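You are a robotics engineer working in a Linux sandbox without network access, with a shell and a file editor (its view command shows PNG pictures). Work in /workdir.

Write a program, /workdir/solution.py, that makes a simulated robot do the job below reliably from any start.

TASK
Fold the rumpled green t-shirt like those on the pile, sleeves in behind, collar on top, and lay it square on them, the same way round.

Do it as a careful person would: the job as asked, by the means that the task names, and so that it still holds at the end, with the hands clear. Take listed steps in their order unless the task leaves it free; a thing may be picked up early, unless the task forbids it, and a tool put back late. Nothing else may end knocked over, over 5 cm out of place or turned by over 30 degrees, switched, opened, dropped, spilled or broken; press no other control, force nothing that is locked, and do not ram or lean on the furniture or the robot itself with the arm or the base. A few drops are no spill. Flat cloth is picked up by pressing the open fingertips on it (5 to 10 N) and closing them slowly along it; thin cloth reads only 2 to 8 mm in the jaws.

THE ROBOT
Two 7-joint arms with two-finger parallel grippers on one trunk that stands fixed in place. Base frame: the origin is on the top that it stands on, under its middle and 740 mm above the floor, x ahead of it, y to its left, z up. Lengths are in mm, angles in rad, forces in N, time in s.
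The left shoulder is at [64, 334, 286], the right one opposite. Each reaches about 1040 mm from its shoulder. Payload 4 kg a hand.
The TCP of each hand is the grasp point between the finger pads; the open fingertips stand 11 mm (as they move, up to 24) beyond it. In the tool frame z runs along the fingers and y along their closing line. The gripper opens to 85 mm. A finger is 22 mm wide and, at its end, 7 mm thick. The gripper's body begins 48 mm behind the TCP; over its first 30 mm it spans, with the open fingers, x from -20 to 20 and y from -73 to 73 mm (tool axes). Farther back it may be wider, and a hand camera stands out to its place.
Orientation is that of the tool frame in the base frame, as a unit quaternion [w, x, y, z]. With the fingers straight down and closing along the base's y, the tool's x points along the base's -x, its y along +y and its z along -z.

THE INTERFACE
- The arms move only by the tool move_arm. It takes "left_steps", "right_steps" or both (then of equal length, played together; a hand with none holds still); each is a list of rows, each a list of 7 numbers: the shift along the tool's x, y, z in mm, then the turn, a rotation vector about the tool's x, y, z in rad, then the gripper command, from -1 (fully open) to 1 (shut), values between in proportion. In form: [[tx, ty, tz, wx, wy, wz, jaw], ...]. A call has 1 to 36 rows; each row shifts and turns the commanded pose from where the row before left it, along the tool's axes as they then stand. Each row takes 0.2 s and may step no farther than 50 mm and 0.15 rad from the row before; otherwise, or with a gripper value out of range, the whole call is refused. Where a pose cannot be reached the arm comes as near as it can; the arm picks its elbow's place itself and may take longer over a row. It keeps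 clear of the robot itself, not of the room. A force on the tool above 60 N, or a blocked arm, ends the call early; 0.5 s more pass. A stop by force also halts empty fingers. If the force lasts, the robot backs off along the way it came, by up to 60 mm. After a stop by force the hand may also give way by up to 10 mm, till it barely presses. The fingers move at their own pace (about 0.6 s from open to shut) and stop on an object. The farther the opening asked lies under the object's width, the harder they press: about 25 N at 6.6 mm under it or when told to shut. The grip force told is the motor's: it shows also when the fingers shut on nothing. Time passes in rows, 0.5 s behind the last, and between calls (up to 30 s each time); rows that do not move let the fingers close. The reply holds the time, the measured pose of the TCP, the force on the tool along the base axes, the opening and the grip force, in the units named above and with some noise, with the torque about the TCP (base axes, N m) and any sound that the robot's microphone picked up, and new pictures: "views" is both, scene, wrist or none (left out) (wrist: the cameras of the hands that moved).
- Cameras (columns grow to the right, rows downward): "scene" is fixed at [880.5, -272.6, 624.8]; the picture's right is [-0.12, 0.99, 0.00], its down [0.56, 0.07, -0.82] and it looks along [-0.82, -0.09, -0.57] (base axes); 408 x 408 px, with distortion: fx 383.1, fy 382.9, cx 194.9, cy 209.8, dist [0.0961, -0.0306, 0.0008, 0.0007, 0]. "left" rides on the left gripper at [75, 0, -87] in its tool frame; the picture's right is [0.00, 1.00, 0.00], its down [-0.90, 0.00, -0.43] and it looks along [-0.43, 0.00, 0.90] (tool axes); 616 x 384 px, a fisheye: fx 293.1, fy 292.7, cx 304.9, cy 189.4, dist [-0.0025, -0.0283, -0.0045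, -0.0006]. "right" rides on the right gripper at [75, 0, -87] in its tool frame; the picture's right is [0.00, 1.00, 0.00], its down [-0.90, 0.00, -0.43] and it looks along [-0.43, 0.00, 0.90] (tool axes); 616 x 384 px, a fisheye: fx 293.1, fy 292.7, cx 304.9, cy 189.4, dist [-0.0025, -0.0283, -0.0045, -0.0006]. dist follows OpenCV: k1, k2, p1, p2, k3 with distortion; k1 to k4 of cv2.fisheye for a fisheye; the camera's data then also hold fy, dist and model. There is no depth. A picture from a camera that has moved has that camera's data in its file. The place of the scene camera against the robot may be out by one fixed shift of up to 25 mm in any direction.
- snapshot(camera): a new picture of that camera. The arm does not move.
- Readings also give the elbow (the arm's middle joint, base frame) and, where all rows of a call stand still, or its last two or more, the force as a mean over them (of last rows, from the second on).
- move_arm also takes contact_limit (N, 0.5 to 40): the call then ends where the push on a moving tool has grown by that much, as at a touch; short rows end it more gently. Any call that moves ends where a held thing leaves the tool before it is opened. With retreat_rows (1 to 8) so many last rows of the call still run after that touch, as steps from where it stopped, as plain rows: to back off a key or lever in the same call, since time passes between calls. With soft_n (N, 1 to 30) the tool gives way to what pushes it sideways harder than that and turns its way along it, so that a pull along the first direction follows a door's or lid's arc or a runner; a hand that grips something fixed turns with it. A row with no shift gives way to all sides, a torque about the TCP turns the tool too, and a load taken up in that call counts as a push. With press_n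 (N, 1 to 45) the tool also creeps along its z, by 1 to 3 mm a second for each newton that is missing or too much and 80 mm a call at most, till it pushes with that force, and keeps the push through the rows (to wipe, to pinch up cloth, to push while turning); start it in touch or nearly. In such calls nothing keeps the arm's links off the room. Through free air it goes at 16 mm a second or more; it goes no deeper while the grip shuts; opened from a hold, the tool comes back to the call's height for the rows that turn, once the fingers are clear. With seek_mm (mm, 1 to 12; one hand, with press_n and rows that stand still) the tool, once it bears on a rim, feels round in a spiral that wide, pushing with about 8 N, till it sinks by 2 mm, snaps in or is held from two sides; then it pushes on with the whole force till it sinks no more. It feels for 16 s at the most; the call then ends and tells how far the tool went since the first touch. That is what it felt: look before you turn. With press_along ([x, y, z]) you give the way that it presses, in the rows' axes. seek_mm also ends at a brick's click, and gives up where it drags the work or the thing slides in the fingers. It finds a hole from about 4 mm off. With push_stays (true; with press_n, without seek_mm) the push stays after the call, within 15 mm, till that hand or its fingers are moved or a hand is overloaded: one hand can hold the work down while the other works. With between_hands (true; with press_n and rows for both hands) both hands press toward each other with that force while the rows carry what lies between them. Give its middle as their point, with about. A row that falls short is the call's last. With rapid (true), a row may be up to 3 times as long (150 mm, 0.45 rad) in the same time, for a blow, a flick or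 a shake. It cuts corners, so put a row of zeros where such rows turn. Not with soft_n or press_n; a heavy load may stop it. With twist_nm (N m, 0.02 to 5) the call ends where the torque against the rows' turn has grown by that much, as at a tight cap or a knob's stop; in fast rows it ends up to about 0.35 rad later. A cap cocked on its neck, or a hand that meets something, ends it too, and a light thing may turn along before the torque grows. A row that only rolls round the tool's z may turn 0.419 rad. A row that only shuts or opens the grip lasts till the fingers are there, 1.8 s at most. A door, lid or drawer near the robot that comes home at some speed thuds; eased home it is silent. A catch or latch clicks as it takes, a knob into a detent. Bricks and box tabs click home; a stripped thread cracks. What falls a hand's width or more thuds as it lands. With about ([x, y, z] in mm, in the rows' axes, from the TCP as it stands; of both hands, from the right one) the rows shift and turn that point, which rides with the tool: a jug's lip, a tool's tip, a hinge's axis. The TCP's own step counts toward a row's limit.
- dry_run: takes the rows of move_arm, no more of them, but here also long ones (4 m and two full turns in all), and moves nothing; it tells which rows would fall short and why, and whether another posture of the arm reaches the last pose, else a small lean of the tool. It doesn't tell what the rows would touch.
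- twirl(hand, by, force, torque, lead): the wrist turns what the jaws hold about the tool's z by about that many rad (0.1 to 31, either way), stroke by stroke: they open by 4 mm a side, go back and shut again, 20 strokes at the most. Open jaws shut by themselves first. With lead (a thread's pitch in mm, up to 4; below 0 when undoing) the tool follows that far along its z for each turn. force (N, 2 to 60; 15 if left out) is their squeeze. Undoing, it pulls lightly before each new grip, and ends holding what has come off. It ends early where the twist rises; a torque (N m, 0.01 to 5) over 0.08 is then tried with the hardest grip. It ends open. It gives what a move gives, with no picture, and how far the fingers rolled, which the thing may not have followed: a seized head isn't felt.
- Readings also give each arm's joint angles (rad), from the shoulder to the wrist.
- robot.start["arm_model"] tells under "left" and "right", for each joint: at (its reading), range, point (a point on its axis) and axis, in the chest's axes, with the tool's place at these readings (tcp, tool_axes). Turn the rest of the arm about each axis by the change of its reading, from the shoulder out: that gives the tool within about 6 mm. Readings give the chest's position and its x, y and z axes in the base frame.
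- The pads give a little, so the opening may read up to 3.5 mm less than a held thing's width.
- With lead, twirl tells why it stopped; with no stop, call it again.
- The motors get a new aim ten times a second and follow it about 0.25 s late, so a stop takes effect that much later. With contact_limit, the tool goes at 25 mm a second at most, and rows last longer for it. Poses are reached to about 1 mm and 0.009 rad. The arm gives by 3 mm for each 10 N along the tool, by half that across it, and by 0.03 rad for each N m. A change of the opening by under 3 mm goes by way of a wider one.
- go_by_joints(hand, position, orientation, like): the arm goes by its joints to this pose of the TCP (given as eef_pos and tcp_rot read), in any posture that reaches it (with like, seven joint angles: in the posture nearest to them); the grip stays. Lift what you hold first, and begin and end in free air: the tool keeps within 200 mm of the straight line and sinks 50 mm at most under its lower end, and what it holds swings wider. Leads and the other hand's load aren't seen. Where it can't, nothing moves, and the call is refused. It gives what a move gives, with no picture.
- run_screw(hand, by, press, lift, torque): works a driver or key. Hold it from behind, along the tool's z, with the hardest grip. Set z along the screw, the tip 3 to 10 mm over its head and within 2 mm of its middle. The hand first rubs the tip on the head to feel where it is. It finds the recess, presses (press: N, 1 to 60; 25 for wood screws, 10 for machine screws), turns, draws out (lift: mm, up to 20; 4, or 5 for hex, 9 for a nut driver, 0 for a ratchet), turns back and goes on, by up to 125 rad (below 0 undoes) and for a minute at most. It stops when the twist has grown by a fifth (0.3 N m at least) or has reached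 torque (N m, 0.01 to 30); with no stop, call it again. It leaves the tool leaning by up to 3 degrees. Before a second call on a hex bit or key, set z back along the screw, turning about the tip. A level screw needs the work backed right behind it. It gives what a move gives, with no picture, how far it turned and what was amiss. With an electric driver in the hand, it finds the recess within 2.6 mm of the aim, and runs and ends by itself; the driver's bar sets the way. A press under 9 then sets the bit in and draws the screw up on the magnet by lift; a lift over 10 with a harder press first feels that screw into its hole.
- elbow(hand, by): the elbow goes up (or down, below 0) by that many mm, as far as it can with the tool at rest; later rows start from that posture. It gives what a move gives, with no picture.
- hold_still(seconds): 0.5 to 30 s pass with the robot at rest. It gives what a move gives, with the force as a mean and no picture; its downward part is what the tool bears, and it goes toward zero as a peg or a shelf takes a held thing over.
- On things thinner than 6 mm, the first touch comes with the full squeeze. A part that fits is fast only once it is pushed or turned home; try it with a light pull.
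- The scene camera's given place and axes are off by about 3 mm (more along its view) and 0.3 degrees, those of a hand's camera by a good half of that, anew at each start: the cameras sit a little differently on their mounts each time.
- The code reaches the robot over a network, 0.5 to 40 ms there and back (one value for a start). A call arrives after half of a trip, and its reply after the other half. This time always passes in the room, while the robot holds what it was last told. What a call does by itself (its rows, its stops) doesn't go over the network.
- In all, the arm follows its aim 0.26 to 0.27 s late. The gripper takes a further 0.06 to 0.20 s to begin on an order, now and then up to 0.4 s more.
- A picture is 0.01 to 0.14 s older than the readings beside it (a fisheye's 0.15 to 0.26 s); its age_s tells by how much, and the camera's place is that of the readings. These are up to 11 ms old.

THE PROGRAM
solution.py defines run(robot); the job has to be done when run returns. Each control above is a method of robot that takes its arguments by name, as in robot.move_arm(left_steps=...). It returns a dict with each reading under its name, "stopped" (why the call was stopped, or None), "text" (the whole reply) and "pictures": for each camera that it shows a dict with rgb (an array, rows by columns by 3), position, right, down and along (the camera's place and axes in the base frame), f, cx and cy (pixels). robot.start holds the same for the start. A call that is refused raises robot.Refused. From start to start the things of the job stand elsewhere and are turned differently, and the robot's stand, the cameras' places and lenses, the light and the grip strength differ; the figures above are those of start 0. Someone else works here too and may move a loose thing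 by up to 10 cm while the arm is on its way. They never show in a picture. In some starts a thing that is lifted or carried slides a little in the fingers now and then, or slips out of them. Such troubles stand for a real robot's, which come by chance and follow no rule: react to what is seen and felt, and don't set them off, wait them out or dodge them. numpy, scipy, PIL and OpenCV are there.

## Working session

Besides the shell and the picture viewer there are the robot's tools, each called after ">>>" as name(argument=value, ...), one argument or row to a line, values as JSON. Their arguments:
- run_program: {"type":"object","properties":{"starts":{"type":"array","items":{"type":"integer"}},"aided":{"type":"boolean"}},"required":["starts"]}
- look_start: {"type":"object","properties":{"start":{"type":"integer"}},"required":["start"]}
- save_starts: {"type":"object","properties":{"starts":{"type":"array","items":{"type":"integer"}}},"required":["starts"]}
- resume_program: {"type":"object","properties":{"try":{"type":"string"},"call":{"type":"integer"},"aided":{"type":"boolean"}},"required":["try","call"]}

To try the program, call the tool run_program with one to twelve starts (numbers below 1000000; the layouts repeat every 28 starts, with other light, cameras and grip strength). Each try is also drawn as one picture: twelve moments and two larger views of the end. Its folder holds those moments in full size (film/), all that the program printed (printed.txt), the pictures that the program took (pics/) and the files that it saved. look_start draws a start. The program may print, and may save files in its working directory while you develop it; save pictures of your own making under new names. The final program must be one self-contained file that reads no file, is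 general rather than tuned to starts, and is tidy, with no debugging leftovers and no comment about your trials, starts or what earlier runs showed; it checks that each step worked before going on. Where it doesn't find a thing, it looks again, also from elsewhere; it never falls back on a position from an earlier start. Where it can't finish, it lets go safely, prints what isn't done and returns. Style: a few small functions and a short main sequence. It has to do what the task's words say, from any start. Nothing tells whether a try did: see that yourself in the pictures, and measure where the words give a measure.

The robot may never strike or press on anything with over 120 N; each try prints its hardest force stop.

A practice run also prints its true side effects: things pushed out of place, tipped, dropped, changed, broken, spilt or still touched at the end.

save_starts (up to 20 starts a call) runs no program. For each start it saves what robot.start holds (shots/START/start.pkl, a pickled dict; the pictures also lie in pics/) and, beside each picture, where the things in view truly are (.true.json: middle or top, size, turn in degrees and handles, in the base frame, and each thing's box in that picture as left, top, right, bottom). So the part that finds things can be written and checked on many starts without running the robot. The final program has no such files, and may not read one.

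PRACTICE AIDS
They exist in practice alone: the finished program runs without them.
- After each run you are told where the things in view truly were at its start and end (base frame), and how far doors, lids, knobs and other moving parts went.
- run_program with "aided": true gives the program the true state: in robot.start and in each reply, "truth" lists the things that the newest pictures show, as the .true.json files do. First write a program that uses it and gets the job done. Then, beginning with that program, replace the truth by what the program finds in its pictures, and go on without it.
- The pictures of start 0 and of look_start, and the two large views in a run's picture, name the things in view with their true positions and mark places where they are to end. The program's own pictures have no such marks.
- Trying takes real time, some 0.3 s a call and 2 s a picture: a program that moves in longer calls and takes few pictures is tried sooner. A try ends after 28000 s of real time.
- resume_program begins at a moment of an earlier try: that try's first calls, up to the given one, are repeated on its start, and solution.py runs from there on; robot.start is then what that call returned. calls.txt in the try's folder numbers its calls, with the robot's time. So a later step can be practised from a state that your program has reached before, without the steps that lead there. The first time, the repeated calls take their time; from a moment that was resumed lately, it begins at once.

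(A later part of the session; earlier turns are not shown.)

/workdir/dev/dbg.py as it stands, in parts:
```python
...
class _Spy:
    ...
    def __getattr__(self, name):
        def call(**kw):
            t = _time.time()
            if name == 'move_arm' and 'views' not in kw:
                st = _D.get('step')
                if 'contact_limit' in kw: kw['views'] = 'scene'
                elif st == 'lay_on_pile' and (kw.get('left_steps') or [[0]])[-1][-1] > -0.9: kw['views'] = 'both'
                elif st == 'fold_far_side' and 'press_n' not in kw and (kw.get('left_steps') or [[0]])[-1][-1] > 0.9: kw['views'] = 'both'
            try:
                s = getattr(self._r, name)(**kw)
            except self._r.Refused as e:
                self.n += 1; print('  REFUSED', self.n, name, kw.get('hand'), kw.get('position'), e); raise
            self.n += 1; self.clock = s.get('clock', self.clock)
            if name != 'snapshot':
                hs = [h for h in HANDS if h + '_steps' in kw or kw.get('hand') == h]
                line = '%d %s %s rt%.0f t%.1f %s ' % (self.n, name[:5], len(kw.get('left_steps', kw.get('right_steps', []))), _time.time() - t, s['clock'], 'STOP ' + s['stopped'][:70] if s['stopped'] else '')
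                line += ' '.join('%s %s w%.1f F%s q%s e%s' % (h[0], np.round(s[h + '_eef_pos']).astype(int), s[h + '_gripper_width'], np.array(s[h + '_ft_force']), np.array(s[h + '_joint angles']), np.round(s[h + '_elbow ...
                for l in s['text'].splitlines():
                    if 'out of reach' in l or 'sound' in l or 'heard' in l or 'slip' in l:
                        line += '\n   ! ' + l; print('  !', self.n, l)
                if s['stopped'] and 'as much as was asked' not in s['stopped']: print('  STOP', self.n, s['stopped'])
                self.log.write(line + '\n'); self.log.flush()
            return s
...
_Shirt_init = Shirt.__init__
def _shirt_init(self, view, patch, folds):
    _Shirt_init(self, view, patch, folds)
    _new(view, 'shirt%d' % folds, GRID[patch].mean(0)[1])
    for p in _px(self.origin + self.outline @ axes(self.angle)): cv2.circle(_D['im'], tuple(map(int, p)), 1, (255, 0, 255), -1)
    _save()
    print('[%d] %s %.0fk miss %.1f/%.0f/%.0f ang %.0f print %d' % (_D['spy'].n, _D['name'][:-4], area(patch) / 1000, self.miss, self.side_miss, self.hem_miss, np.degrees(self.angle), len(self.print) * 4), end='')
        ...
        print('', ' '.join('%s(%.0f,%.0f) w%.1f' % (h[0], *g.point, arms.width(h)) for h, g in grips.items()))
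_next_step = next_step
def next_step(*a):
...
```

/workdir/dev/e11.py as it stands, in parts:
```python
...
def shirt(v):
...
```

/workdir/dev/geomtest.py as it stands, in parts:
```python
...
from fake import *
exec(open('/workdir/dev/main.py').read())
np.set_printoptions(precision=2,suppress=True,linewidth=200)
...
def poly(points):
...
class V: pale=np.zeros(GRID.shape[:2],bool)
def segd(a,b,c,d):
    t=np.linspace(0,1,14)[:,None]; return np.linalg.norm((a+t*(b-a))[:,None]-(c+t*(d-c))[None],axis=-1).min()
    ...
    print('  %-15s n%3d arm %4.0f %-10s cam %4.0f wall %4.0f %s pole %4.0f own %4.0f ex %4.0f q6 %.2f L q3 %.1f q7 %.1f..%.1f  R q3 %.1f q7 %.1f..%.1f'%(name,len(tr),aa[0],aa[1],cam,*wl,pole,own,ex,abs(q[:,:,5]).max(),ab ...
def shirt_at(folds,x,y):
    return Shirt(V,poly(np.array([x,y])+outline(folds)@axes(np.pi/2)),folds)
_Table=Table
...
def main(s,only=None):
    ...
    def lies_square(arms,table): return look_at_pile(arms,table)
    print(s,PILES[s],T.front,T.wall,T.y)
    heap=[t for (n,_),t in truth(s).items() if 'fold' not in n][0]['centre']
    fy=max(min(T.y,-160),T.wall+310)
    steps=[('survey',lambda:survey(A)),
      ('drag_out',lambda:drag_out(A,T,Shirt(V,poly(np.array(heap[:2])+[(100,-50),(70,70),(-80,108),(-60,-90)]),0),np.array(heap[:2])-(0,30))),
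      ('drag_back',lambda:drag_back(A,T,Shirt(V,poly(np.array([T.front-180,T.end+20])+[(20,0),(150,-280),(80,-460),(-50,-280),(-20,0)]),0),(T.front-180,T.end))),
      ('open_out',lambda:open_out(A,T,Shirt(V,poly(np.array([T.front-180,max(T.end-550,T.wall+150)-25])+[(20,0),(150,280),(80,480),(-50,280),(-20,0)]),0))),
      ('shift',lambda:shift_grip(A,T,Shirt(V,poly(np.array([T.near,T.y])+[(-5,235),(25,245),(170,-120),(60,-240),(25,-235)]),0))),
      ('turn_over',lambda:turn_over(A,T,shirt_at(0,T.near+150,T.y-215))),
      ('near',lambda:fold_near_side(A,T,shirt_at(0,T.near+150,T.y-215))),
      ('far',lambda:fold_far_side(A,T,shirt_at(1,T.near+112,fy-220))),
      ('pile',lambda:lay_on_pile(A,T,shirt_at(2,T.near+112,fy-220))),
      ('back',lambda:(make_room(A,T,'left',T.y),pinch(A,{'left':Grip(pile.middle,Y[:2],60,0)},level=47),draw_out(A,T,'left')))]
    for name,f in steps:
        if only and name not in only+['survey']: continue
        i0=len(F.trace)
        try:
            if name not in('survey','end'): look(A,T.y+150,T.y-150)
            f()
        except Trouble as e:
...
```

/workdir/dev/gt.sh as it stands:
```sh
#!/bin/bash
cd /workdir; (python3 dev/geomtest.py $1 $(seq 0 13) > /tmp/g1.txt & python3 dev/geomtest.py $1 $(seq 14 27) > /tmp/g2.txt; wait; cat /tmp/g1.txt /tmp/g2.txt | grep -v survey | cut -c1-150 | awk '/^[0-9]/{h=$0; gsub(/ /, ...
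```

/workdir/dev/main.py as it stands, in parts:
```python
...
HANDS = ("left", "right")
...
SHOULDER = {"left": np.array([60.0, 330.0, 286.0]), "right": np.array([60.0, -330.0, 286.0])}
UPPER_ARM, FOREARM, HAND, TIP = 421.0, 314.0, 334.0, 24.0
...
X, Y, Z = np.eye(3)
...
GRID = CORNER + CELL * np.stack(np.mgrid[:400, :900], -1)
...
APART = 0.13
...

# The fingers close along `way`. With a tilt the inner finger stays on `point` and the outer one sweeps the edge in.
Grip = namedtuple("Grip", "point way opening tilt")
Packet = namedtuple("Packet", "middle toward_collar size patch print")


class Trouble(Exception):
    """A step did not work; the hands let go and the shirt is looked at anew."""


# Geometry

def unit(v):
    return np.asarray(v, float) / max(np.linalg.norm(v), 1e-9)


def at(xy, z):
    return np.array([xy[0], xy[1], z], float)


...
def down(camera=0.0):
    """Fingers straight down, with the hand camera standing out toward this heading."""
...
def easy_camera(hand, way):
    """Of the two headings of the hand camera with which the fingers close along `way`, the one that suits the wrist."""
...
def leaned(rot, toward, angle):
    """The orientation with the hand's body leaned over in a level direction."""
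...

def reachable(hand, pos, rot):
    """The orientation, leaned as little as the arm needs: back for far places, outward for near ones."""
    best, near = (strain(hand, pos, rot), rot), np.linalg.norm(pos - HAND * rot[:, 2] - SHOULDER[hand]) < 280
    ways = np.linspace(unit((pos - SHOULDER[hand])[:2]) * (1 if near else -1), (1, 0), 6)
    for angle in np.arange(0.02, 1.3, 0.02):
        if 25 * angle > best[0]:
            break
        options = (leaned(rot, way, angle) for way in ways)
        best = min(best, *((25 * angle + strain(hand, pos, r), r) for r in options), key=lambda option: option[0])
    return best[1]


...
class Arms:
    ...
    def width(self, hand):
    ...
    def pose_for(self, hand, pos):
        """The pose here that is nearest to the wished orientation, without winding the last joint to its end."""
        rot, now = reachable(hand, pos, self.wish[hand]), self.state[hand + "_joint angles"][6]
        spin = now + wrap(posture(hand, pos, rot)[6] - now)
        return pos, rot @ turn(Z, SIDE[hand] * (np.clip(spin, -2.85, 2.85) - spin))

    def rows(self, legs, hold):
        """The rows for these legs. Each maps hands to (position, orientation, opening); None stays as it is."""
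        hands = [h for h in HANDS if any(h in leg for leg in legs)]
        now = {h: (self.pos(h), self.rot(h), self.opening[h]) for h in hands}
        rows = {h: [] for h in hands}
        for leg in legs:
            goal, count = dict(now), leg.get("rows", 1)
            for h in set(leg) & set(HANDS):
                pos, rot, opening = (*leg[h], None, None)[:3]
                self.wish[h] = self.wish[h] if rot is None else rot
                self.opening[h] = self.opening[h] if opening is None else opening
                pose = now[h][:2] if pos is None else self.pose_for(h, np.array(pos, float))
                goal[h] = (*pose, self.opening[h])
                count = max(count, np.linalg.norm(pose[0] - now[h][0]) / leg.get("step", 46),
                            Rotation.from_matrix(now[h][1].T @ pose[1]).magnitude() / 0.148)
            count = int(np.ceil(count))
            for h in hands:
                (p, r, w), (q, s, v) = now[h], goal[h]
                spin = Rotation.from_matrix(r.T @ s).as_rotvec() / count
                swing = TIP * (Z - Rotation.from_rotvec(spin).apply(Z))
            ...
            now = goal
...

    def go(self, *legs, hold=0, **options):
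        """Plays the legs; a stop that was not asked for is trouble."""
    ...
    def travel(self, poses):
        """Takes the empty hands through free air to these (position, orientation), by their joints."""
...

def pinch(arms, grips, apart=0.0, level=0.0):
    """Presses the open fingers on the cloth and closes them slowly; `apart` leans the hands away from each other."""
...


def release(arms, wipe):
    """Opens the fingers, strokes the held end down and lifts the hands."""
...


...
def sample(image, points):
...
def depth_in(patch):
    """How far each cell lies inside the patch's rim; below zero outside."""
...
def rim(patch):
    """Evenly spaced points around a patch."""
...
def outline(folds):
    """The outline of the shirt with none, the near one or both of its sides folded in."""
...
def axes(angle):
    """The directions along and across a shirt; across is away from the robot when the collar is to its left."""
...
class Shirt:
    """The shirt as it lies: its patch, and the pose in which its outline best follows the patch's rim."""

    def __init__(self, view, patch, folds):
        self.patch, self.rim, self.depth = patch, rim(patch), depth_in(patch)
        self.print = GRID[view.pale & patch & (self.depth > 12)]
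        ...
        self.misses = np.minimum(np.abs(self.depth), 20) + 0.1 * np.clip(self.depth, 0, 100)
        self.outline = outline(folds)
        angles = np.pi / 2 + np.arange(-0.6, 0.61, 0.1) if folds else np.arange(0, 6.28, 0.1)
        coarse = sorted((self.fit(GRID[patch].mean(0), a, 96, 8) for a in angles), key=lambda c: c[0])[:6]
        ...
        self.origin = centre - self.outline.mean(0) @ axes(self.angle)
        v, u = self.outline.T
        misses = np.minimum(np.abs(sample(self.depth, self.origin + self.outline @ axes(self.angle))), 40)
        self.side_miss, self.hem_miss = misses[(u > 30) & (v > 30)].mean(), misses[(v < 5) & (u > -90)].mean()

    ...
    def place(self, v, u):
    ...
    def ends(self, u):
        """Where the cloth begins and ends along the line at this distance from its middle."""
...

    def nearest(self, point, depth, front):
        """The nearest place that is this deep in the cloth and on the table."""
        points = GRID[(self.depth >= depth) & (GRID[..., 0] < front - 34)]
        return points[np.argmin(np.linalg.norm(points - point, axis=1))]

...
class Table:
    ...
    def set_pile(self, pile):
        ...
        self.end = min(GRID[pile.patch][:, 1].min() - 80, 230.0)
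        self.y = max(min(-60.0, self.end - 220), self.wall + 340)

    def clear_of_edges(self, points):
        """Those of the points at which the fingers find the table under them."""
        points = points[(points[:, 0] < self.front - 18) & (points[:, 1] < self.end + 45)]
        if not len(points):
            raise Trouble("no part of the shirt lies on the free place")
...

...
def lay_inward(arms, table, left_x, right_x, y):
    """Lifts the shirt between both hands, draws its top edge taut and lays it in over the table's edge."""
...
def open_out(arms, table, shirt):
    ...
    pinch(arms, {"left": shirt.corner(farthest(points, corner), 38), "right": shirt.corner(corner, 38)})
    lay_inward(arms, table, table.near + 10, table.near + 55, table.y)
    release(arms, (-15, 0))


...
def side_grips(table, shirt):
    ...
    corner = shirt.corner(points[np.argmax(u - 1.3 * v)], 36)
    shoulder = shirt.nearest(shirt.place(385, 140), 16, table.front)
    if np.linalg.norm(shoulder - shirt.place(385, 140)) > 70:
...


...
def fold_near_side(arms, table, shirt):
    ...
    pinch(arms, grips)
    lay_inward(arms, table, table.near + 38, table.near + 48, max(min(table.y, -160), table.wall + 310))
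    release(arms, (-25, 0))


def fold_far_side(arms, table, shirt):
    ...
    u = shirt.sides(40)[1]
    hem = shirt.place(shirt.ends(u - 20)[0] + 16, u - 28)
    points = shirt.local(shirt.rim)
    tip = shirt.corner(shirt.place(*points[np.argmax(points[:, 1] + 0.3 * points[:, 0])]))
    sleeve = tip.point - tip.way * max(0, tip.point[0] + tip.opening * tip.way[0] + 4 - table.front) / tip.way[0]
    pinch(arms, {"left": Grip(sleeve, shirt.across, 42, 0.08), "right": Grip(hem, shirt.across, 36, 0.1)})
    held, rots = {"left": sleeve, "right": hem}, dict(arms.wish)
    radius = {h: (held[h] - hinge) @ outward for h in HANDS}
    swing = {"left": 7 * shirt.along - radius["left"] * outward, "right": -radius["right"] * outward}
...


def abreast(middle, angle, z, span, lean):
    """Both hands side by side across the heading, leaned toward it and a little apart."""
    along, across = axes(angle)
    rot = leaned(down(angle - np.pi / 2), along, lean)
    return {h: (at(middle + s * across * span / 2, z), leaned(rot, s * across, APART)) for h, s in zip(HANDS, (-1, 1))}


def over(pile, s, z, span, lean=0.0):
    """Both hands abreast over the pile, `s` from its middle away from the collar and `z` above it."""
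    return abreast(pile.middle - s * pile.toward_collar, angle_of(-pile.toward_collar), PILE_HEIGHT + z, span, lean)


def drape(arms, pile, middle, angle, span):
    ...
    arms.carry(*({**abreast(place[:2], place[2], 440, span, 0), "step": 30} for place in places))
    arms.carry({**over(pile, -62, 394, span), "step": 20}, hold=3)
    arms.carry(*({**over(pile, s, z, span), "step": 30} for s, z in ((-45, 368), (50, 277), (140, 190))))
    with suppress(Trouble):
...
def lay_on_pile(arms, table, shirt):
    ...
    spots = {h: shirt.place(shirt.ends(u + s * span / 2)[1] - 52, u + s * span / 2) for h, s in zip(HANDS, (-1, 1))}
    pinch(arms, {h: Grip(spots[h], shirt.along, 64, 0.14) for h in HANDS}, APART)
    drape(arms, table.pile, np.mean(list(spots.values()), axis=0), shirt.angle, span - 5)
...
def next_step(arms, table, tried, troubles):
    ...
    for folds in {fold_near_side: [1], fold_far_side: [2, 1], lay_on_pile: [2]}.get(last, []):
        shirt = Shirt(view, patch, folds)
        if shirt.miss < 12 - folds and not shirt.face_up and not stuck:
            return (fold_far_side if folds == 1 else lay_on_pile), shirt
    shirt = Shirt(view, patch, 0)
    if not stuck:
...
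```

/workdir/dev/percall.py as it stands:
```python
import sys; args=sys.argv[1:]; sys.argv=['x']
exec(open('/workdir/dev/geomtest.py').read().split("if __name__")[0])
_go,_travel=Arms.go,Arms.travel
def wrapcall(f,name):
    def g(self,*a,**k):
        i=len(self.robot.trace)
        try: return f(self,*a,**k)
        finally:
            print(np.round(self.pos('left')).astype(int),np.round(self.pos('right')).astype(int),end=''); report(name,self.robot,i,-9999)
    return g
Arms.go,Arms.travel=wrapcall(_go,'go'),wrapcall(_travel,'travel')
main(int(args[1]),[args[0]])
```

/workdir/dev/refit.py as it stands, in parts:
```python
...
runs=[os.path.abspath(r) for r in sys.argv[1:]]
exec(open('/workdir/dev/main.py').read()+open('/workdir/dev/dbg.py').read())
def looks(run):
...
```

View /tmp/m.png

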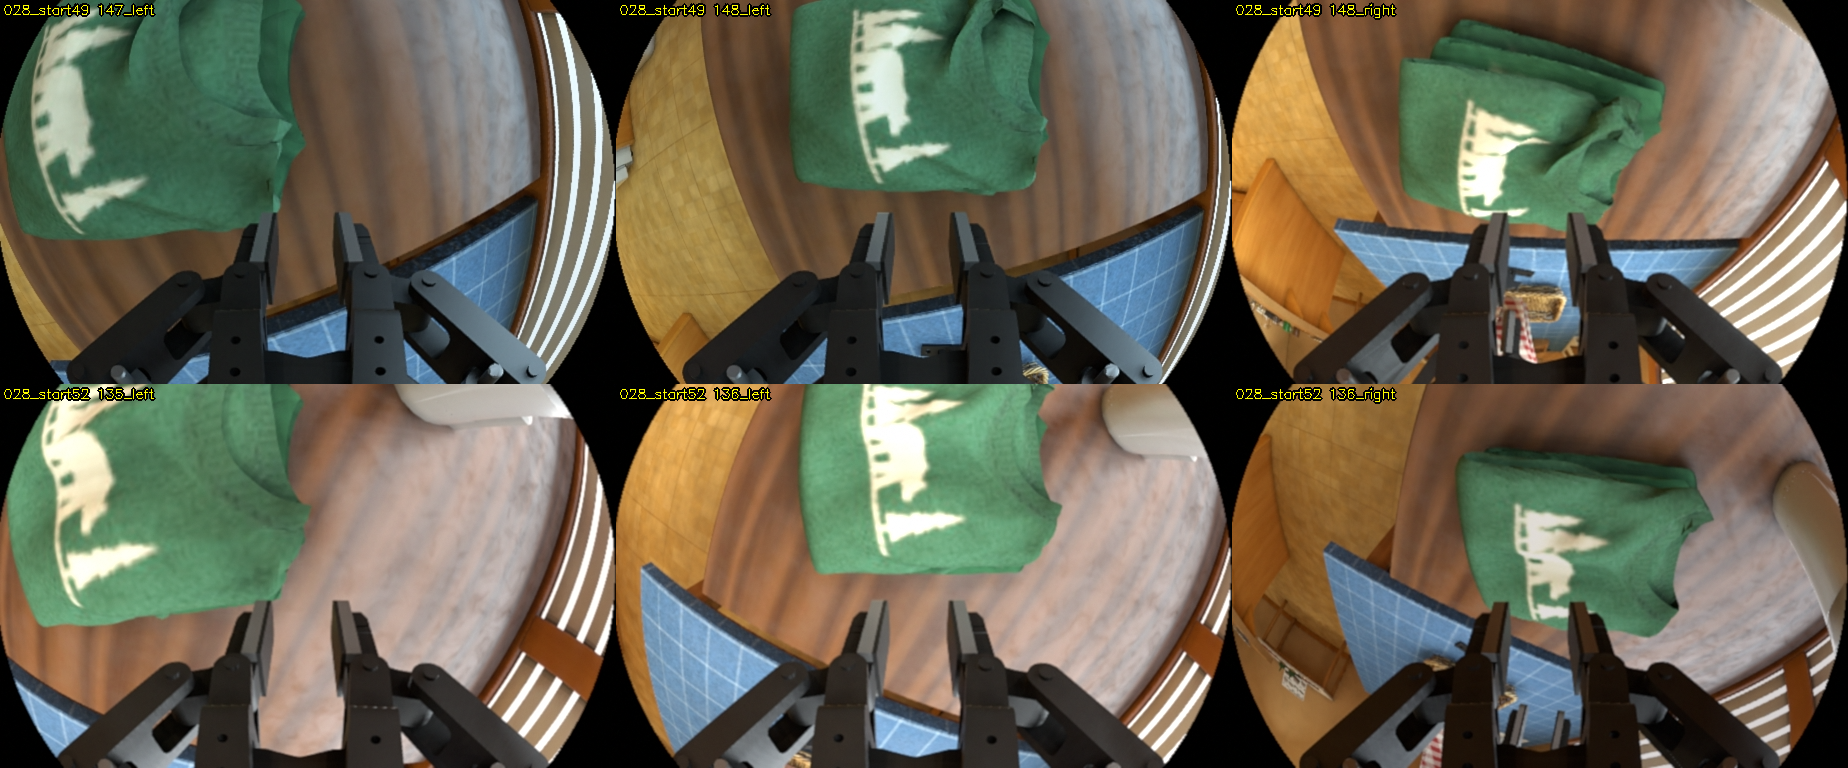

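```bash
cd /workdir && cp dev/main.py dev/main_028.py && python3 - <<'E'
s=open('dev/main.py').read()
def rep(a,b):
    global s
    assert s.count(a)==1,(s.count(a),a)
    s=s.replace(a,b)
rep('''def reachable(hand, pos, rot):''','''def x_off_feet(y, room):
    """The least x at which a place at this y has that much room from both arms' feet."""
    x, side = SHOULDER["left"][:2]
    return x + np.sqrt(np.clip(room ** 2 - (np.abs(y) - side) ** 2, 0, None)) - 999 * (np.abs(np.abs(y) - side) > room)


def reachable(hand, pos, rot):''')
rep('''        rot, now = reachable(hand, pos, self.wish[hand]), self.state[hand + "_joint angles"][6]
''','''        pos = np.array([max(pos[0], x_off_feet(pos[1], 102)), pos[1], pos[2]])
        rot, now = reachable(hand, pos, self.wish[hand]), self.state[hand + "_joint angles"][6]
''')
rep("self.pose_for(h, np.array(pos, float))","self.pose_for(h, pos)")
i=s.index('def pinch('); j=s.index('def release(')
s=s[:i]+'''def press_and_shut(arms, grips, level, apart, force):
    """Presses the open fingers on the cloth and closes them slowly."""
    arms.go({h: (at(g.start, level + 50), None, g.opening) for h, g in grips.items()},
            {h: (at(g.start, level + 5 + g.tilt * g.opening / 2 + 11 * apart),) for h, g in grips.items()})
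    shut = {h: (arms.pos(h) + at(g.point - g.start, -g.tilt * g.opening / 4), None, 0) for h, g in grips.items()}
    arms.go({**{h: (None,) for h in grips}, "rows": 4}, {**shut, "rows": 8}, hold=1, press_n=force)


def pinch(arms, grips, apart=0.0, level=0.0, least=0.8):
    """Pinches up cloth that is at least this thick; `apart` leans the hands away from each other."""
    middle = np.mean([grip.point for grip in grips.values()], axis=0)
    rots = {h: leaned(down(easy_camera(h, g.way)), g.way, g.tilt) for h, g in grips.items()}
    arms.travel({h: (at(g.start, level + 110), leaned(rots[h], g.point - middle, apart)) for h, g in grips.items()})
    for force in (8, 10):
        press_and_shut(arms, grips, level, apart, force)
        grips = {h: g for h, g in grips.items() if arms.width(h) < least}
        if not grips:
            return
        arms.go({h: (None, None, 20) for h in grips}, hold=1)
        arms.go({h: (arms.pos(h) + 35 * Z,) for h in grips})
    raise Trouble("the fingers caught too little cloth")


'''+s[j:]
rep('''# The fingers close along `way`. With a tilt the inner finger stays on `point` and the outer one sweeps the edge in.
Grip = namedtuple("Grip", "point way opening tilt")
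Packet = namedtuple("Packet", "middle toward_collar size patch print")

''','''Packet = namedtuple("Packet", "middle toward_collar size patch print")


class Grip(namedtuple("Grip", "point way opening tilt")):
    """The fingers close along `way`; with a tilt the inner one stays on `point` and the outer one sweeps an edge in."""

    @property
    def start(self):
        return self.point + self.way * (self.opening / 2 if self.tilt else 0)

    def within(self, front):
        """The grip, drawn back until both fingers stand on the table."""
        over = self.start[0] + self.opening / 2 * self.way[0] + 4 - front
        return self._replace(point=self.point - max(over, 0) * X[:2])

''')
# shirt knows the front edge
rep('def __init__(self, view, patch, folds):\n        self.patch, self.rim, self.depth = patch, rim(patch), depth_in(patch)',
    'def __init__(self, view, patch, folds, front):\n        self.patch, self.rim, self.depth, self.front = patch, rim(patch), depth_in(patch), front')
rep('''        self.outline = outline(folds)
''','''        self.misses[(GRID[..., 0] > front) & (self.misses > 12)] = 12
        self.outline = outline(folds)
''')
rep('''        v, u = self.outline.T
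        misses = np.minimum(np.abs(sample(self.depth, self.origin + self.outline @ axes(self.angle))), 40)
''','''        places = self.origin + self.outline @ axes(self.angle)
        v, u = self.outline.T
        misses = np.minimum(np.abs(sample(self.depth, places)), np.where(places[:, 0] < front, 40, 8))
''')
rep('def nearest(self, point, depth, front):','def nearest(self, point, depth):')
rep('(GRID[..., 0] < front - 34)]','(GRID[..., 0] < self.front - 34)]')
rep('16, table.front)','16)')
rep('Shirt(view, patch, folds)','Shirt(view, patch, folds, table.front)')
rep('Shirt(view, patch, 0)','Shirt(view, patch, 0, table.front)')
rep('''        self.y = max(min(-60.0, self.end - 220), self.wall + 340)
''','''        self.y = max(min(-60.0 if self.near > 115 else 0.0, self.end - 220), self.wall + 340)
''')
rep('''        points = points[(points[:, 0] < self.front - 18) & (points[:, 1] < self.end + 45)]
''','''        x, y = points.T
        points = points[(x > x_off_feet(y, 105)) & (x < self.front - 18) & (y < self.end + 45)]
''')
rep('''    lay_inward(arms, table, table.near + 10, table.near + 55, table.y)''','''    x = max(table.near + 10, 125)
    lay_inward(arms, table, x, x + 45, table.y)''')
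rep('''    lay_inward(arms, table, table.near + 38, table.near + 48, max(min(table.y, -160), table.wall + 310))''',
'''    x = max(table.front - 312, 95)
    lay_inward(arms, table, x, max(x + 10, 160), max(min(table.y, -160), table.wall + 310))''')
rep('''    hem = shirt.place(shirt.ends(u - 20)[0] + 16, u - 28)
''','''    hem = Grip(shirt.place(shirt.ends(u - 20)[0] + 16, u - 28), shirt.across, 36, 0.1)
''')
rep('''    sleeve = tip.point - tip.way * max(0, tip.point[0] + tip.opening * tip.way[0] + 4 - table.front) / tip.way[0]
    pinch(arms, {"left": Grip(sleeve, shirt.across, 42, 0.08), "right": Grip(hem, shirt.across, 36, 0.1)})
    held, rots = {"left": sleeve, "right": hem}, dict(arms.wish)
''','''    grips = {"left": Grip(tip.point, shirt.across, 42, 0.08).within(table.front), "right": hem.within(table.front)}
    pinch(arms, grips)
    held, rots = {h: grip.point for h, grip in grips.items()}, dict(arms.wish)
''')
i=s.index('def abreast('); j=s.index('def over(')
s=s[:i]+'''def abreast(middle, angle, z, span, lean):
    """Both hands side by side across the heading, a little apart and leaned toward it, more so near their shoulders."""
    along, across = axes(angle)
    poses = {}
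    for h, s in zip(HANDS, (-1, 1)):
        pos = at(middle + s * across * span / 2, z)
        rots = [leaned(leaned(down(angle - np.pi / 2), along, a), s * across, APART) for a in np.arange(lean, 0.8, 0.02)]
        poses[h] = pos, next((r for r in rots if np.linalg.norm(pos - HAND * r[:, 2] - SHOULDER[h]) > 271), rots[0])
    return poses


'''+s[j:]
rep('over(pile, -62, 394, span)','over(pile, -70, 394, span)')
rep('((-45, 368), (50, 277), (140, 190))','((-54, 368), (42, 277), (133, 190))')
rep('for h in HANDS}, APART)','for h in HANDS}, APART, least=3.4)')
open('dev/main.py','w').write(s)

s=open('dev/dbg.py').read()
s=s.replace("def _shirt_init(self, view, patch, folds):\n    _Shirt_init(self, view, patch, folds)","def _shirt_init(self, view, patch, folds, front=999):\n    _Shirt_init(self, view, patch, folds, front)")
s=s.replace("                if s['stopped'] and","                if max([np.linalg.norm(s[h + '_ft_force'][:2]) for h in HANDS]) > 7: print('  FORCE', self.n, [np.array(s[h + '_ft_force']) for h in HANDS])\n                if s['stopped'] and")
s=s.replace("_next_step = next_step","""_pas = press_and_shut
def press_and_shut(arms, grips, level, apart, force):
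    if force == 10: print(' AGAIN', {h: arms.width(h) for h in HANDS}, list(grips), end='')
    _pas(arms, grips, level, apart, force)
    if apart: print(' w', [arms.width(h) for h in HANDS], end='')
_next_step = next_step""")
open('dev/dbg.py','w').write(s)

s=open('dev/geomtest.py').read()
s=s.replace("def segd(","_Shirt=Shirt\ndef Shirt(v,p,f,front=999): return _Shirt(v,p,f,front)\ndef segd(")
s=s.replace("def shirt_at(folds,x,y):\n    return Shirt(V,poly(np.array([x,y])+outline(folds)@axes(np.pi/2)),folds)","def shirt_at(folds,x,y,a=0):\n    return Shirt(V,poly(np.array([x,y])+outline(folds)@axes(np.pi/2+a)),folds)")
s=s.replace("    steps=[","    lx=max(T.front-312,95); rx=max(lx+10,160); sk=(rx-lx-10)/390\n    steps=[")
s=s.replace("shirt_at(1,T.near+112,fy-220)","shirt_at(1,rx+66,fy-220+sk*90,sk)").replace("shirt_at(2,T.near+112,fy-220)","shirt_at(2,rx+66,fy-220+sk*90,sk)")
s=s.replace("np.array([T.near,T.y])+[(-5","np.array([max(T.near,115),T.y])+[(-5")
open('dev/geomtest.py','w').write(s)
E
python3 dev/geomtest.py 4 24 | cut -c1-140 & python3 dev/geomtest.py pile 6 0 8 16 13 26 3| grep -v survey | cut -c1-140; wait
```

```text
6 (222, 158, 10) 487 -770 -254.0
   TROUBLE pile  [ 177.   -105.99   43.67] [ 322.7  -104.25   43.71] {'left': array([ 1.4 ,  0.58,  0.03,  2.  ,  0.22,  0.41, -1.56]), 'rig
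  pile            n 89 arm  166 hand-hand  cam   18 wall  316 wr pole  119 own  364 ex   98 q6 1.86 L q3 0.1 q7 -1.6..-0.1  R q3 0.0 q7 -0.8
0 (257, 152, 11) 487 -670 -262.0
   TROUBLE pile  [ 177.   -113.99   43.67] [ 322.99 -112.     43.67] {'left': array([ 1.4 ,  0.59,  0.03,  1.98,  0.21,  0.42, -1.56]), 'rig
  pile            n 89 arm  166 hand-hand  cam   18 wall  208 wr pole  119 own  359 ex   99 q6 1.88 L q3 0.1 q7 -1.6..-0.1  R q3 0.0 q7 -0.8
8 (226, 149, 5) 487 -770 -254.0
   TROUBLE pile  [ 177.   -105.99   43.67] [ 322.7  -104.25   43.71] {'left': array([ 1.4 ,  0.58,  0.03,  2.  ,  0.22,  0.41, -1.56]), 'rig
  pile            n 89 arm  170 hand-hand  cam   18 wall  316 wr pole  119 own  364 ex   98 q6 1.86 L q3 0.1 q7 -1.6..-0.1  R q3 0.0 q7 -0.8
16 (255, 128, 14) 487 -770 -290.0
   TROUBLE pile  [ 177.   -141.99   43.67] [ 322.99 -140.     43.67] {'left': array([ 1.41,  0.63,  0.02,  1.88,  0.2 ,  0.48, -1.55]), 'rig
  pile            n 89 arm  168 hand-hand  cam   18 wall  280 wr pole  115 own  342 ex  100 q6 1.86 L q3 0.1 q7 -1.6..-0.1  R q3 0.0 q7 -0.7
13 (260, 132, -4) 487 -670 -270.0
   TROUBLE pile  [ 177.   -121.99   43.67] [ 322.99 -120.     43.67] {'left': array([ 1.4 ,  0.6 ,  0.02,  1.95,  0.21,  0.44, -1.56]), 'rig
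  pile            n 89 arm  170 hand-hand  cam   18 wall  200 wr pole  117 own  354 ex   99 q6 1.85 L q3 0.1 q7 -1.6..-0.1  R q3 0.0 q7 -0.8
26 (170, 540, -14) 437 -420 0.0
   TROUBLE pile  [129.72  39.77  43.68] [275.31  48.07  43.69] {'left': array([ 1.56,  0.4 ,  0.13,  2.43,  0.31,  0.21, -1.8 ]), 'right': a
  pile            n 89 arm  138 hand-hand  cam   17 wall   87 el pole  110 own  244 ex   62 q6 1.87 L q3 0.2 q7 -1.8..0.5  R q3 0.0 q7 -1.0.
3 (307, 368, -25) 487 -470 -64.0
   TROUBLE pile  [176.99 -11.99  43.67] [322.78 -10.26  43.7 ] {'left': array([ 1.37,  0.46,  0.06,  2.3 ,  0.28,  0.23, -1.57]), 'right': a
  pile            n 89 arm  131 hand-hand  cam   18 wall  113 el pole  137 own  279 ex   91 q6 1.88 L q3 0.2 q7 -1.6..0.1  R q3 0.0 q7 -0.9.
4 (143, 523, 21) 387 -420 0.0
  survey          n 30 arm  326 fore-fore  cam  224 wall   13 el pole  153 own  224 ex  120 q6 1.84 L q3 0.4 q7 -0.1..2.3  R q3 1.8 q7 -2.3.
  drag_out        n 98 arm  159 up-fore    cam  244 wall    9 el pole  139 own  338 ex  139 q6 1.90 L q3 0.0 q7 -0.4..0.0  R q3 0.5 q7 -1.6.
  drag_back       n 95 arm  159 up-fore    cam  244 wall   57 el pole  201 own  175 ex  139 q6 1.90 L q3 0.0 q7 -0.4..0.0  R q3 0.4 q7 -1.5.
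  open_out        n 80 arm  228 fore-fore  cam  234 wall   27 el pole  178 own  167 ex   60 q6 1.84 L q3 0.2 q7 -0.9..0.0  R q3 0.2 q7 -0.4.
  shift           n 82 arm  132 fore-fore  cam  128 wall   55 el pole  124 own  156 ex   49 q6 1.84 L q3 0.3 q7 -1.2..-0.0  R q3 0.2 q7 -0.4
  turn_over       n 81 arm  121 fore-fore  cam   88 wall   40 el pole  114 own  178 ex   49 q6 1.84 L q3 0.3 q7 -1.2..1.2  R q3 0.1 q7 -0.9.
  near            n 82 arm  154 fore-fore  cam   83 wall   24 el pole  104 own  143 ex   70 q6 1.84 L q3 0.2 q7 -0.4..1.1  R q3 0.3 q7 -0.9.
  far             n 67 arm  268 hand-fore  cam  126 wall   48 el pole  101 own  143 ex   42 q6 1.84 L q3 0.4 q7 -0.4..0.8  R q3 0.3 q7 -0.4.
   TROUBLE pile  [101.85  39.75  43.68] [246.54  59.26  43.67] {'left': array([ 1.53,  0.39,  0.04,  2.44,  0.22,  0.2 , -1.84]), 'right': a
  pile            n 89 arm  137 hand-hand  cam    9 wall   48 el pole  105 own  179 ex   44 q6 1.87 L q3 0.4 q7 -2.0..0.4  R q3 0.0 q7 -1.0.
  back            n 95 arm  163 hand-hand  cam   10 wall   41 el pole  107 own  184 ex   11 q6 1.93 L q3 0.8 q7 -1.8..1.2  R q3 0.0 q7 -0.9.
24 (241, 527, 28) 437 -420 0.0
  survey          n 30 arm  360 fore-fore  cam  236 wall   13 el pole  151 own  239 ex  121 q6 1.84 L q3 0.3 q7 -0.1..2.4  R q3 1.8 q7 -2.3.
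  drag_out        n 98 arm  199 up-fore    cam  244 wall   22 el pole  145 own  371 ex  139 q6 1.88 L q3 0.0 q7 -0.4..0.0  R q3 0.4 q7 -1.4.
  drag_back       n 95 arm  199 up-fore    cam  244 wall   50 el pole  219 own  209 ex  139 q6 1.84 L q3 0.0 q7 -0.4..0.0  R q3 0.3 q7 -1.4.
  open_out        n 81 arm  205 fore-fore  cam  237 wall   29 el pole  177 own  165 ex   86 q6 1.84 L q3 0.2 q7 -0.9..0.0  R q3 0.2 q7 -1.4.
  shift           n 84 arm  146 fore-fore  cam  132 wall   70 el pole  115 own  156 ex   44 q6 1.84 L q3 0.4 q7 -1.1..0.0  R q3 0.2 q7 -1.4.
  turn_over       n 81 arm  127 fore-fore  cam   94 wall   56 el pole  108 own  176 ex   49 q6 1.84 L q3 0.4 q7 -1.1..1.2  R q3 0.1 q7 -0.6.
  near            n 81 arm  161 fore-fore  cam   81 wall   36 el pole  120 own  143 ex   71 q6 1.84 L q3 0.1 q7 -0.4..1.1  R q3 0.3 q7 -0.6.
  far             n 68 arm  276 hand-fore  cam  127 wall   43 el pole  105 own  143 ex   50 q6 1.84 L q3 0.3 q7 -0.4..0.9  R q3 0.3 q7 -0.4.
   TROUBLE pile  [129.72  39.77  43.68] [275.31  48.07  43.69] {'left': array([ 1.56,  0.4 ,  0.13,  2.43,  0.31,  0.21, -1.8 ]), 'right': a
  pile            n 89 arm  140 hand-hand  cam   17 wall   47 el pole  110 own  177 ex   51 q6 1.87 L q3 0.3 q7 -1.8..0.5  R q3 0.0 q7 -1.0.
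  back            n 94 arm  169 hand-hand  cam   17 wall   41 el pole  114 own  216 ex   52 q6 1.91 L q3 0.5 q7 -1.8..0.8  R q3 0.0 q7 -0.9.
```

```bash
cd /workdir && grep -n "width" dev/fake.py; sed -i -E 's/(_gripper_width.{0,12})3(\.0)?\b/\15.0/' dev/fake.py; grep -n "width" dev/fake.py; python3 dev/percall.py turn_over 24 | tail -14 | cut -c1-150
```

```text
33:            d.update({h+'_eef_pos':x,h+'_tcp_rot':np.roll(Rot.from_matrix(X).as_quat(),1),h+'_gripper_width':max(s.w[h],3),h+'_ft_force':np.zeros(3),h+'_joint angles':s.q[h].copy(),h+'_elbow':P[3]})
33:            d.update({h+'_eef_pos':x,h+'_tcp_rot':np.roll(Rot.from_matrix(X).as_quat(),1),h+'_gripper_width':max(s.w[h],3),h+'_ft_force':np.zeros(3),h+'_joint angles':s.q[h].copy(),h+'_elbow':P[3]})
[440 300 400] [ 440 -150  400]  travel          n 16 arm  400 fore-fore  cam  242 wall 9592 el pole  212 own  426 ex  121 q6 1.84 L q3 0.3 q7 -0.1..1.
[440 300 400] [ 440 -150  400]  go              n  2 arm  450 fore-fore  cam  391 wall 9666 el pole  341 own  444 ex  169 q6 1.84 L q3 0.0 q7 -0.1..-0
  survey          n 30 arm  360 fore-fore  cam  236 wall   13 el pole  151 own  239 ex  121 q6 1.84 L q3 0.3 q7 -0.1..2.4  R q3 1.8 q7 -2.3..-0.4
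[440 150 400] [ 440 -150  400]  travel          n 16 arm  300 fore-fore  cam  244 wall 9666 el pole  341 own  444 ex  169 q6 1.84 L q3 0.0 q7 -0.4..-0
[440 150 400] [ 440 -150  400]  go              n  2 arm  300 fore-fore  cam  244 wall 9666 el pole  341 own  478 ex  197 q6 1.84 L q3 0.0 q7 -0.4..-0
[376 170 110] [ 386 -206  110]  travel          n 16 arm  292 fore-hand  cam  217 wall 9651 el pole  332 own  352 ex  194 q6 1.84 L q3 0.0 q7 -0.4..1.
[376 170   5] [ 386 -206    7]  go              n  3 arm  383 hand-hand  cam  217 wall 9657 el pole  337 own  352 ex  216 q6 0.68 L q3 0.0 q7 1.1..1.1
[376 170   5] [ 370 -190    6]  go              n 13 arm  366 hand-hand  cam  197 wall 9670 el pole  358 own  343 ex  277 q6 0.44 L q3 0.0 q7 1.1..1.1
[407 175 380] [ 407 -175  380]  go              n  9 arm  357 hand-hand  cam  189 wall 9635 el pole  329 own  347 ex  121 q6 1.65 L q3 0.0 q7 1.1..1.2
[407 178 380] [ 407 -178  380]  go              n  1 arm  362 hand-hand  cam  194 wall 9636 el pole  331 own  423 ex  121 q6 1.65 L q3 0.0 q7 1.2..1.2
[102 176  12] [  87 -176   12]  go              n 16 arm  139 fore-fore  cam  118 wall 9644 el pole  149 own  188 ex  123 q6 1.67 L q3 0.1 q7 0.3..1.2
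[102 176  12] [  87 -176   12]  go              n  2 arm  139 fore-fore  cam  118 wall 9791 tc pole  149 own  188 ex  123 q6 0.47 L q3 0.0 q7 0.3..0.3
[ 77 176 102] [  62 -176  102]  go              n  3 arm  127 fore-fore  cam  114 wall 9690 el pole  108 own  176 ex   71 q6 0.76 L q3 0.1 q7 0.1..0.2
  turn_over       n 81 arm  127 fore-fore  cam  114 wall   56 el pole  108 own  176 ex   71 q6 1.84 L q3 0.1 q7 -0.4..1.2  R q3 0.1 q7 -0.6..0.6
```

```bash
cd /workdir && sed -i 's/max(s.w\[h\],3)/max(s.w[h],5)/' dev/fake.py && python3 - <<'E'
s=open('dev/main.py').read()
def rep(a,b):
    global s
    assert s.count(a)==1,(s.count(a),a)
    s=s.replace(a,b)
rep("min(-60.0 if self.near > 115 else 0.0, self.end - 220)","min(-60.0, self.end - 220)")
rep('''    x = max(table.near + 10, 125)
    lay_inward(arms, table, x, x + 45, table.y)''','''    x, between_feet = max(table.near + 10, 125), table.near < 115
    lay_inward(arms, table, x, x + 45, min(table.end - 220, 0) if between_feet else table.y)''')
open('dev/main.py','w').write(s)
s=open('dev/geomtest.py').read()
s=s.replace("np.array([max(T.near,115),T.y])+[(-5","np.array([max(T.near,115),T.y if T.near>115 else 0])+[(-5")
open('dev/geomtest.py','w').write(s)
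E
python3 dev/geomtest.py 4 24 | cut -c1-140 ; bash dev/gt.sh pile
```

```text
4 (143, 523, 21) 387 -420 -60.0
  survey          n 30 arm  326 fore-fore  cam  224 wall   13 el pole  153 own  224 ex  120 q6 1.84 L q3 0.4 q7 -0.1..2.3  R q3 1.8 q7 -2.3.
  drag_out        n 98 arm  159 up-hand    cam  244 wall    9 el pole  139 own  338 ex  139 q6 1.90 L q3 0.0 q7 -0.5..0.0  R q3 0.5 q7 -1.6.
  drag_back       n 95 arm  159 up-hand    cam  244 wall   57 el pole  201 own  175 ex  139 q6 1.90 L q3 0.0 q7 -0.5..0.0  R q3 0.4 q7 -1.5.
  open_out        n 80 arm  228 fore-fore  cam  242 wall   27 el pole  178 own  167 ex   60 q6 1.88 L q3 0.2 q7 -0.9..0.0  R q3 0.2 q7 -0.4.
  shift           n 82 arm  142 fore-fore  cam  144 wall   42 el pole  112 own  144 ex   53 q6 1.88 L q3 0.3 q7 -1.2..-0.2  R q3 0.2 q7 -0.4
  turn_over       n 81 arm  112 hand-fore  cam  100 wall   32 el pole  118 own  142 ex   53 q6 1.88 L q3 0.3 q7 -1.2..1.1  R q3 0.2 q7 -0.5.
  near            n 82 arm  116 hand-fore  cam   48 wall   26 el pole  104 own  142 ex   68 q6 1.88 L q3 0.1 q7 -0.5..0.9  R q3 0.2 q7 -0.5.
  far             n 67 arm  244 hand-fore  cam  126 wall   48 el pole  101 own  143 ex   42 q6 1.88 L q3 0.4 q7 -0.5..0.8  R q3 0.2 q7 -0.3.
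  pile            n170 arm  122 base-hand  cam    8 wall   48 el pole  105 own  179 ex -145 q6 2.04 L q3 2.1 q7 -2.0..2.6  R q3 0.2 q7 -2.5.
  back            n 97 arm  220 hand-hand  cam  146 wall   41 el pole  231 own  184 ex    7 q6 1.91 L q3 0.9 q7 -1.0..1.2  R q3 0.0 q7 -0.7.
24 (241, 527, 28) 437 -420 -60.0
  survey          n 30 arm  360 fore-fore  cam  236 wall   13 el pole  151 own  239 ex  121 q6 1.84 L q3 0.3 q7 -0.1..2.4  R q3 1.8 q7 -2.3.
  drag_out        n 98 arm  199 up-fore    cam  244 wall   22 el pole  145 own  371 ex  139 q6 1.88 L q3 0.0 q7 -0.5..0.0  R q3 0.4 q7 -1.4.
  drag_back       n 95 arm  199 up-fore    cam  244 wall   50 el pole  219 own  209 ex  139 q6 1.88 L q3 0.0 q7 -0.5..0.0  R q3 0.3 q7 -1.4.
  open_out        n 81 arm  205 fore-fore  cam  244 wall   29 el pole  177 own  165 ex   86 q6 1.88 L q3 0.2 q7 -0.9..0.0  R q3 0.2 q7 -1.4.
  shift           n 84 arm  159 fore-fore  cam  147 wall   57 el pole  110 own  146 ex   49 q6 1.88 L q3 0.4 q7 -1.2..-0.1  R q3 0.2 q7 -1.4
  turn_over       n 81 arm  121 hand-fore  cam  102 wall   42 el pole  114 own  143 ex   53 q6 1.88 L q3 0.4 q7 -1.2..1.1  R q3 0.2 q7 -0.3.
  near            n 81 arm  124 hand-fore  cam   56 wall   34 el pole  120 own  143 ex   67 q6 1.88 L q3 0.1 q7 -0.5..1.0  R q3 0.2 q7 -0.3.
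  far             n 68 arm  254 hand-fore  cam  127 wall   43 el pole  105 own  143 ex   50 q6 1.88 L q3 0.3 q7 -0.5..0.9  R q3 0.2 q7 -0.3.
  pile            n164 arm  140 hand-hand  cam    9 wall   47 el pole  110 own  177 ex -136 q6 2.04 L q3 1.7 q7 -1.8..1.4  R q3 0.2 q7 -2.4.
  back            n 96 arm  224 hand-hand  cam  157 wall   41 el pole  253 own  216 ex   49 q6 1.89 L q3 0.6 q7 -0.9..0.8  R q3 0.0 q7 -0.7.
0 (257,152,11)   pile            n155 arm  150 fore-fore  cam   10 wall  208 wr pole  119 own  168 ex  -45 q6 1.89 L q3 0.7 q7 -1.6..1.9  R q3 0.2 q7 -2.5..0.2
1 (310,429,10)   pile            n160 arm  159 hand-hand  cam    8 wall   64 el pole  153 own  217 ex  -70 q6 2.03 L q3 1.6 q7 -1.5..1.2  R q3 0.2 q7 -2.6..-0.3
2 (327,453,11)   pile            n162 arm  132 hand-hand  cam    8 wall  114 el pole  137 own  243 ex  -52 q6 1.92 L q3 1.9 q7 -1.6..1.6  R q3 0.2 q7 -2.6..-0.3
3 (307,368,-25)   pile            n159 arm  107 fore-hand  cam    8 wall  113 el pole  118 own  218 ex   -1 q6 1.92 L q3 1.5 q7 -1.6..3.1  R q3 0.3 q7 -2.8..-0.3
4 (143,523,21)   pile            n170 arm  122 base-hand  cam    8 wall   64 el pole  105 own  195 ex -145 q6 2.04 L q3 2.1 q7 -2.0..2.6  R q3 0.2 q7 -2.5..-0.3
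5 (286,414,10)   pile            n161 arm  131 hand-hand  cam    8 wall  114 el pole  137 own  189 ex  -81 q6 2.00 L q3 1.7 q7 -1.6..1.3  R q3 0.2 q7 -2.6..-0.3
6 (222,158,10)   pile            n156 arm  151 fore-fore  cam   10 wall  316 wr pole  119 own  148 ex  -52 q6 1.88 L q3 0.8 q7 -1.6..2.1  R q3 0.2 q7 -2.7..0.2
7 (315,450,-8)   pile            n162 arm  132 hand-hand  cam    8 wall  114 el pole  131 own  248 ex  -26 q6 1.95 L q3 2.0 q7 -1.6..1.9  R q3 0.3 q7 -2.8..-0.3
8 (226,149,5)   pile            n155 arm  151 hand-fore  cam   10 wall  316 wr pole  119 own  153 ex  -48 q6 1.88 L q3 0.7 q7 -1.6..2.0  R q3 0.2 q7 -2.8..0.2
9 (288,501,19)   pile            n164 arm  133 hand-hand  cam    8 wall  114 el pole  137 own  237 ex  -98 q6 2.04 L q3 1.7 q7 -1.6..1.3  R q3 0.2 q7 -2.5..-0.3
10 (294,345,-22)   pile            n158 arm  131 base-hand  cam    8 wall  206 el pole  118 own  195 ex  -29 q6 1.91 L q3 2.3 q7 -1.6..2.2  R q3 0.3 q7 -2.8..-0.2
11 (334,398,6)   pile            n161 arm  131 hand-hand  cam    8 wall  114 el pole  137 own  228 ex  -43 q6 1.88 L q3 2.2 q7 -1.6..1.8  R q3 0.2 q7 -2.6..-0.3
12 (283,143,-27)   pile            n158 arm  143 hand-fore  cam    8 wall  280 wr pole  115 own  203 ex  -14 q6 1.89 L q3 0.3 q7 -1.6..2.1  R q3 0.2 q7 -2.9..0.3
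13 (260,132,-4)   pile            n154 arm  148 hand-fore  cam   11 wall  200 wr pole  117 own  176 ex  -37 q6 1.90 L q3 0.5 q7 -1.6..1.8  R q3 0.2 q7 -2.8..0.2
14 (284,450,28)   pile            n161 arm  132 hand-hand  cam    8 wall  114 el pole  137 own  191 ex -102 q6 2.01 L q3 1.6 q7 -1.6..1.0  R q3 0.2 q7 -2.3..-0.3
15 (295,402,4)   pile            n159 arm  158 hand-hand  cam    8 wall   64 el pole  141 own  195 ex  -61 q6 2.04 L q3 1.6 q7 -1.5..1.3  R q3 0.2 q7 -2.8..-0.3
16 (255,128,14)   pile            n155 arm  143 fore-fore  cam   11 wall  280 wr pole  115 own  185 ex  -37 q6 1.89 L q3 0.6 q7 -1.6..1.8  R q3 0.1 q7 -2.5..0.3
17 (340,76,-6)   pile            n154 arm  131 fore-fore  cam   11 wall  242 wr pole  112 own  264 ex   21 q6 1.89 L q3 0.1 q7 -1.6..1.5  R q3 0.2 q7 -2.7..0.4
18 (279,445,-1)   pile            n162 arm  132 hand-hand  cam    8 wall  114 el pole  122 own  210 ex  -68 q6 2.04 L q3 1.8 q7 -1.6..1.6  R q3 0.3 q7 -2.8..-0.3
19 (292,473,11)   pile            n163 arm  132 hand-hand  cam    8 wall  114 el pole  137 own  227 ex  -82 q6 2.04 L q3 1.7 q7 -1.6..1.4  R q3 0.2 q7 -2.6..-0.3
20 (237,117,-24)   pile            n158 arm  136 hand-fore  cam    9 wall  256 wr pole  113 own  176 ex  -35 q6 1.88 L q3 0.3 q7 -1.6..1.9  R q3 0.2 q7 -3.0..0.3
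21 (242,550,-15)   pile            n167 arm  160 hand-hand  cam    8 wall   64 el pole  126 own  249 ex  -44 q6 2.04 L q3 2.1 q7 -1.5..2.8  R q3 0.3 q7 -2.9..-0.3
22 (305,362,-21)   pile            n159 arm  132 hand-hand  cam    8 wall  112 el pole  123 own  210 ex  -17 q6 1.91 L q3 2.3 q7 -1.6..2.5  R q3 0.3 q7 -2.8..-0.3
23 (292,416,-10)   pile            n161 arm  131 hand-hand  cam    8 wall  114 el pole  121 own  212 ex  -47 q6 1.99 L q3 1.9 q7 -1.6..1.8  R q3 0.3 q7 -2.8..-0.3
24 (241,527,28)   pile            n164 arm  140 hand-hand  cam    9 wall   64 el pole  110 own  221 ex -136 q6 2.04 L q3 1.7 q7 -1.8..1.4  R q3 0.2 q7 -2.4..-0.3
25 (241,87,-18)   pile            n157 arm  129 fore-fore  cam    9 wall  234 wr pole  111 own  194 ex  -27 q6 1.88 L q3 0.2 q7 -1.6..1.7  R q3 0.3 q7 -3.0..0.4
26 (170,540,-14)   pile            n169 arm  128 base-hand  cam    9 wall   64 el pole  110 own  244 ex  -77 q6 2.04 L q3 2.0 q7 -1.8..2.7  R q3 0.3 q7 -2.9..-0.3
27 (288,416,32)   pile            n161 arm  131 hand-hand  cam    8 wall  114 el pole  137 own  166 ex -102 q6 1.97 L q3 1.7 q7 -1.6..0.9  R q3 0.2 q7 -2.2..-0.3
```

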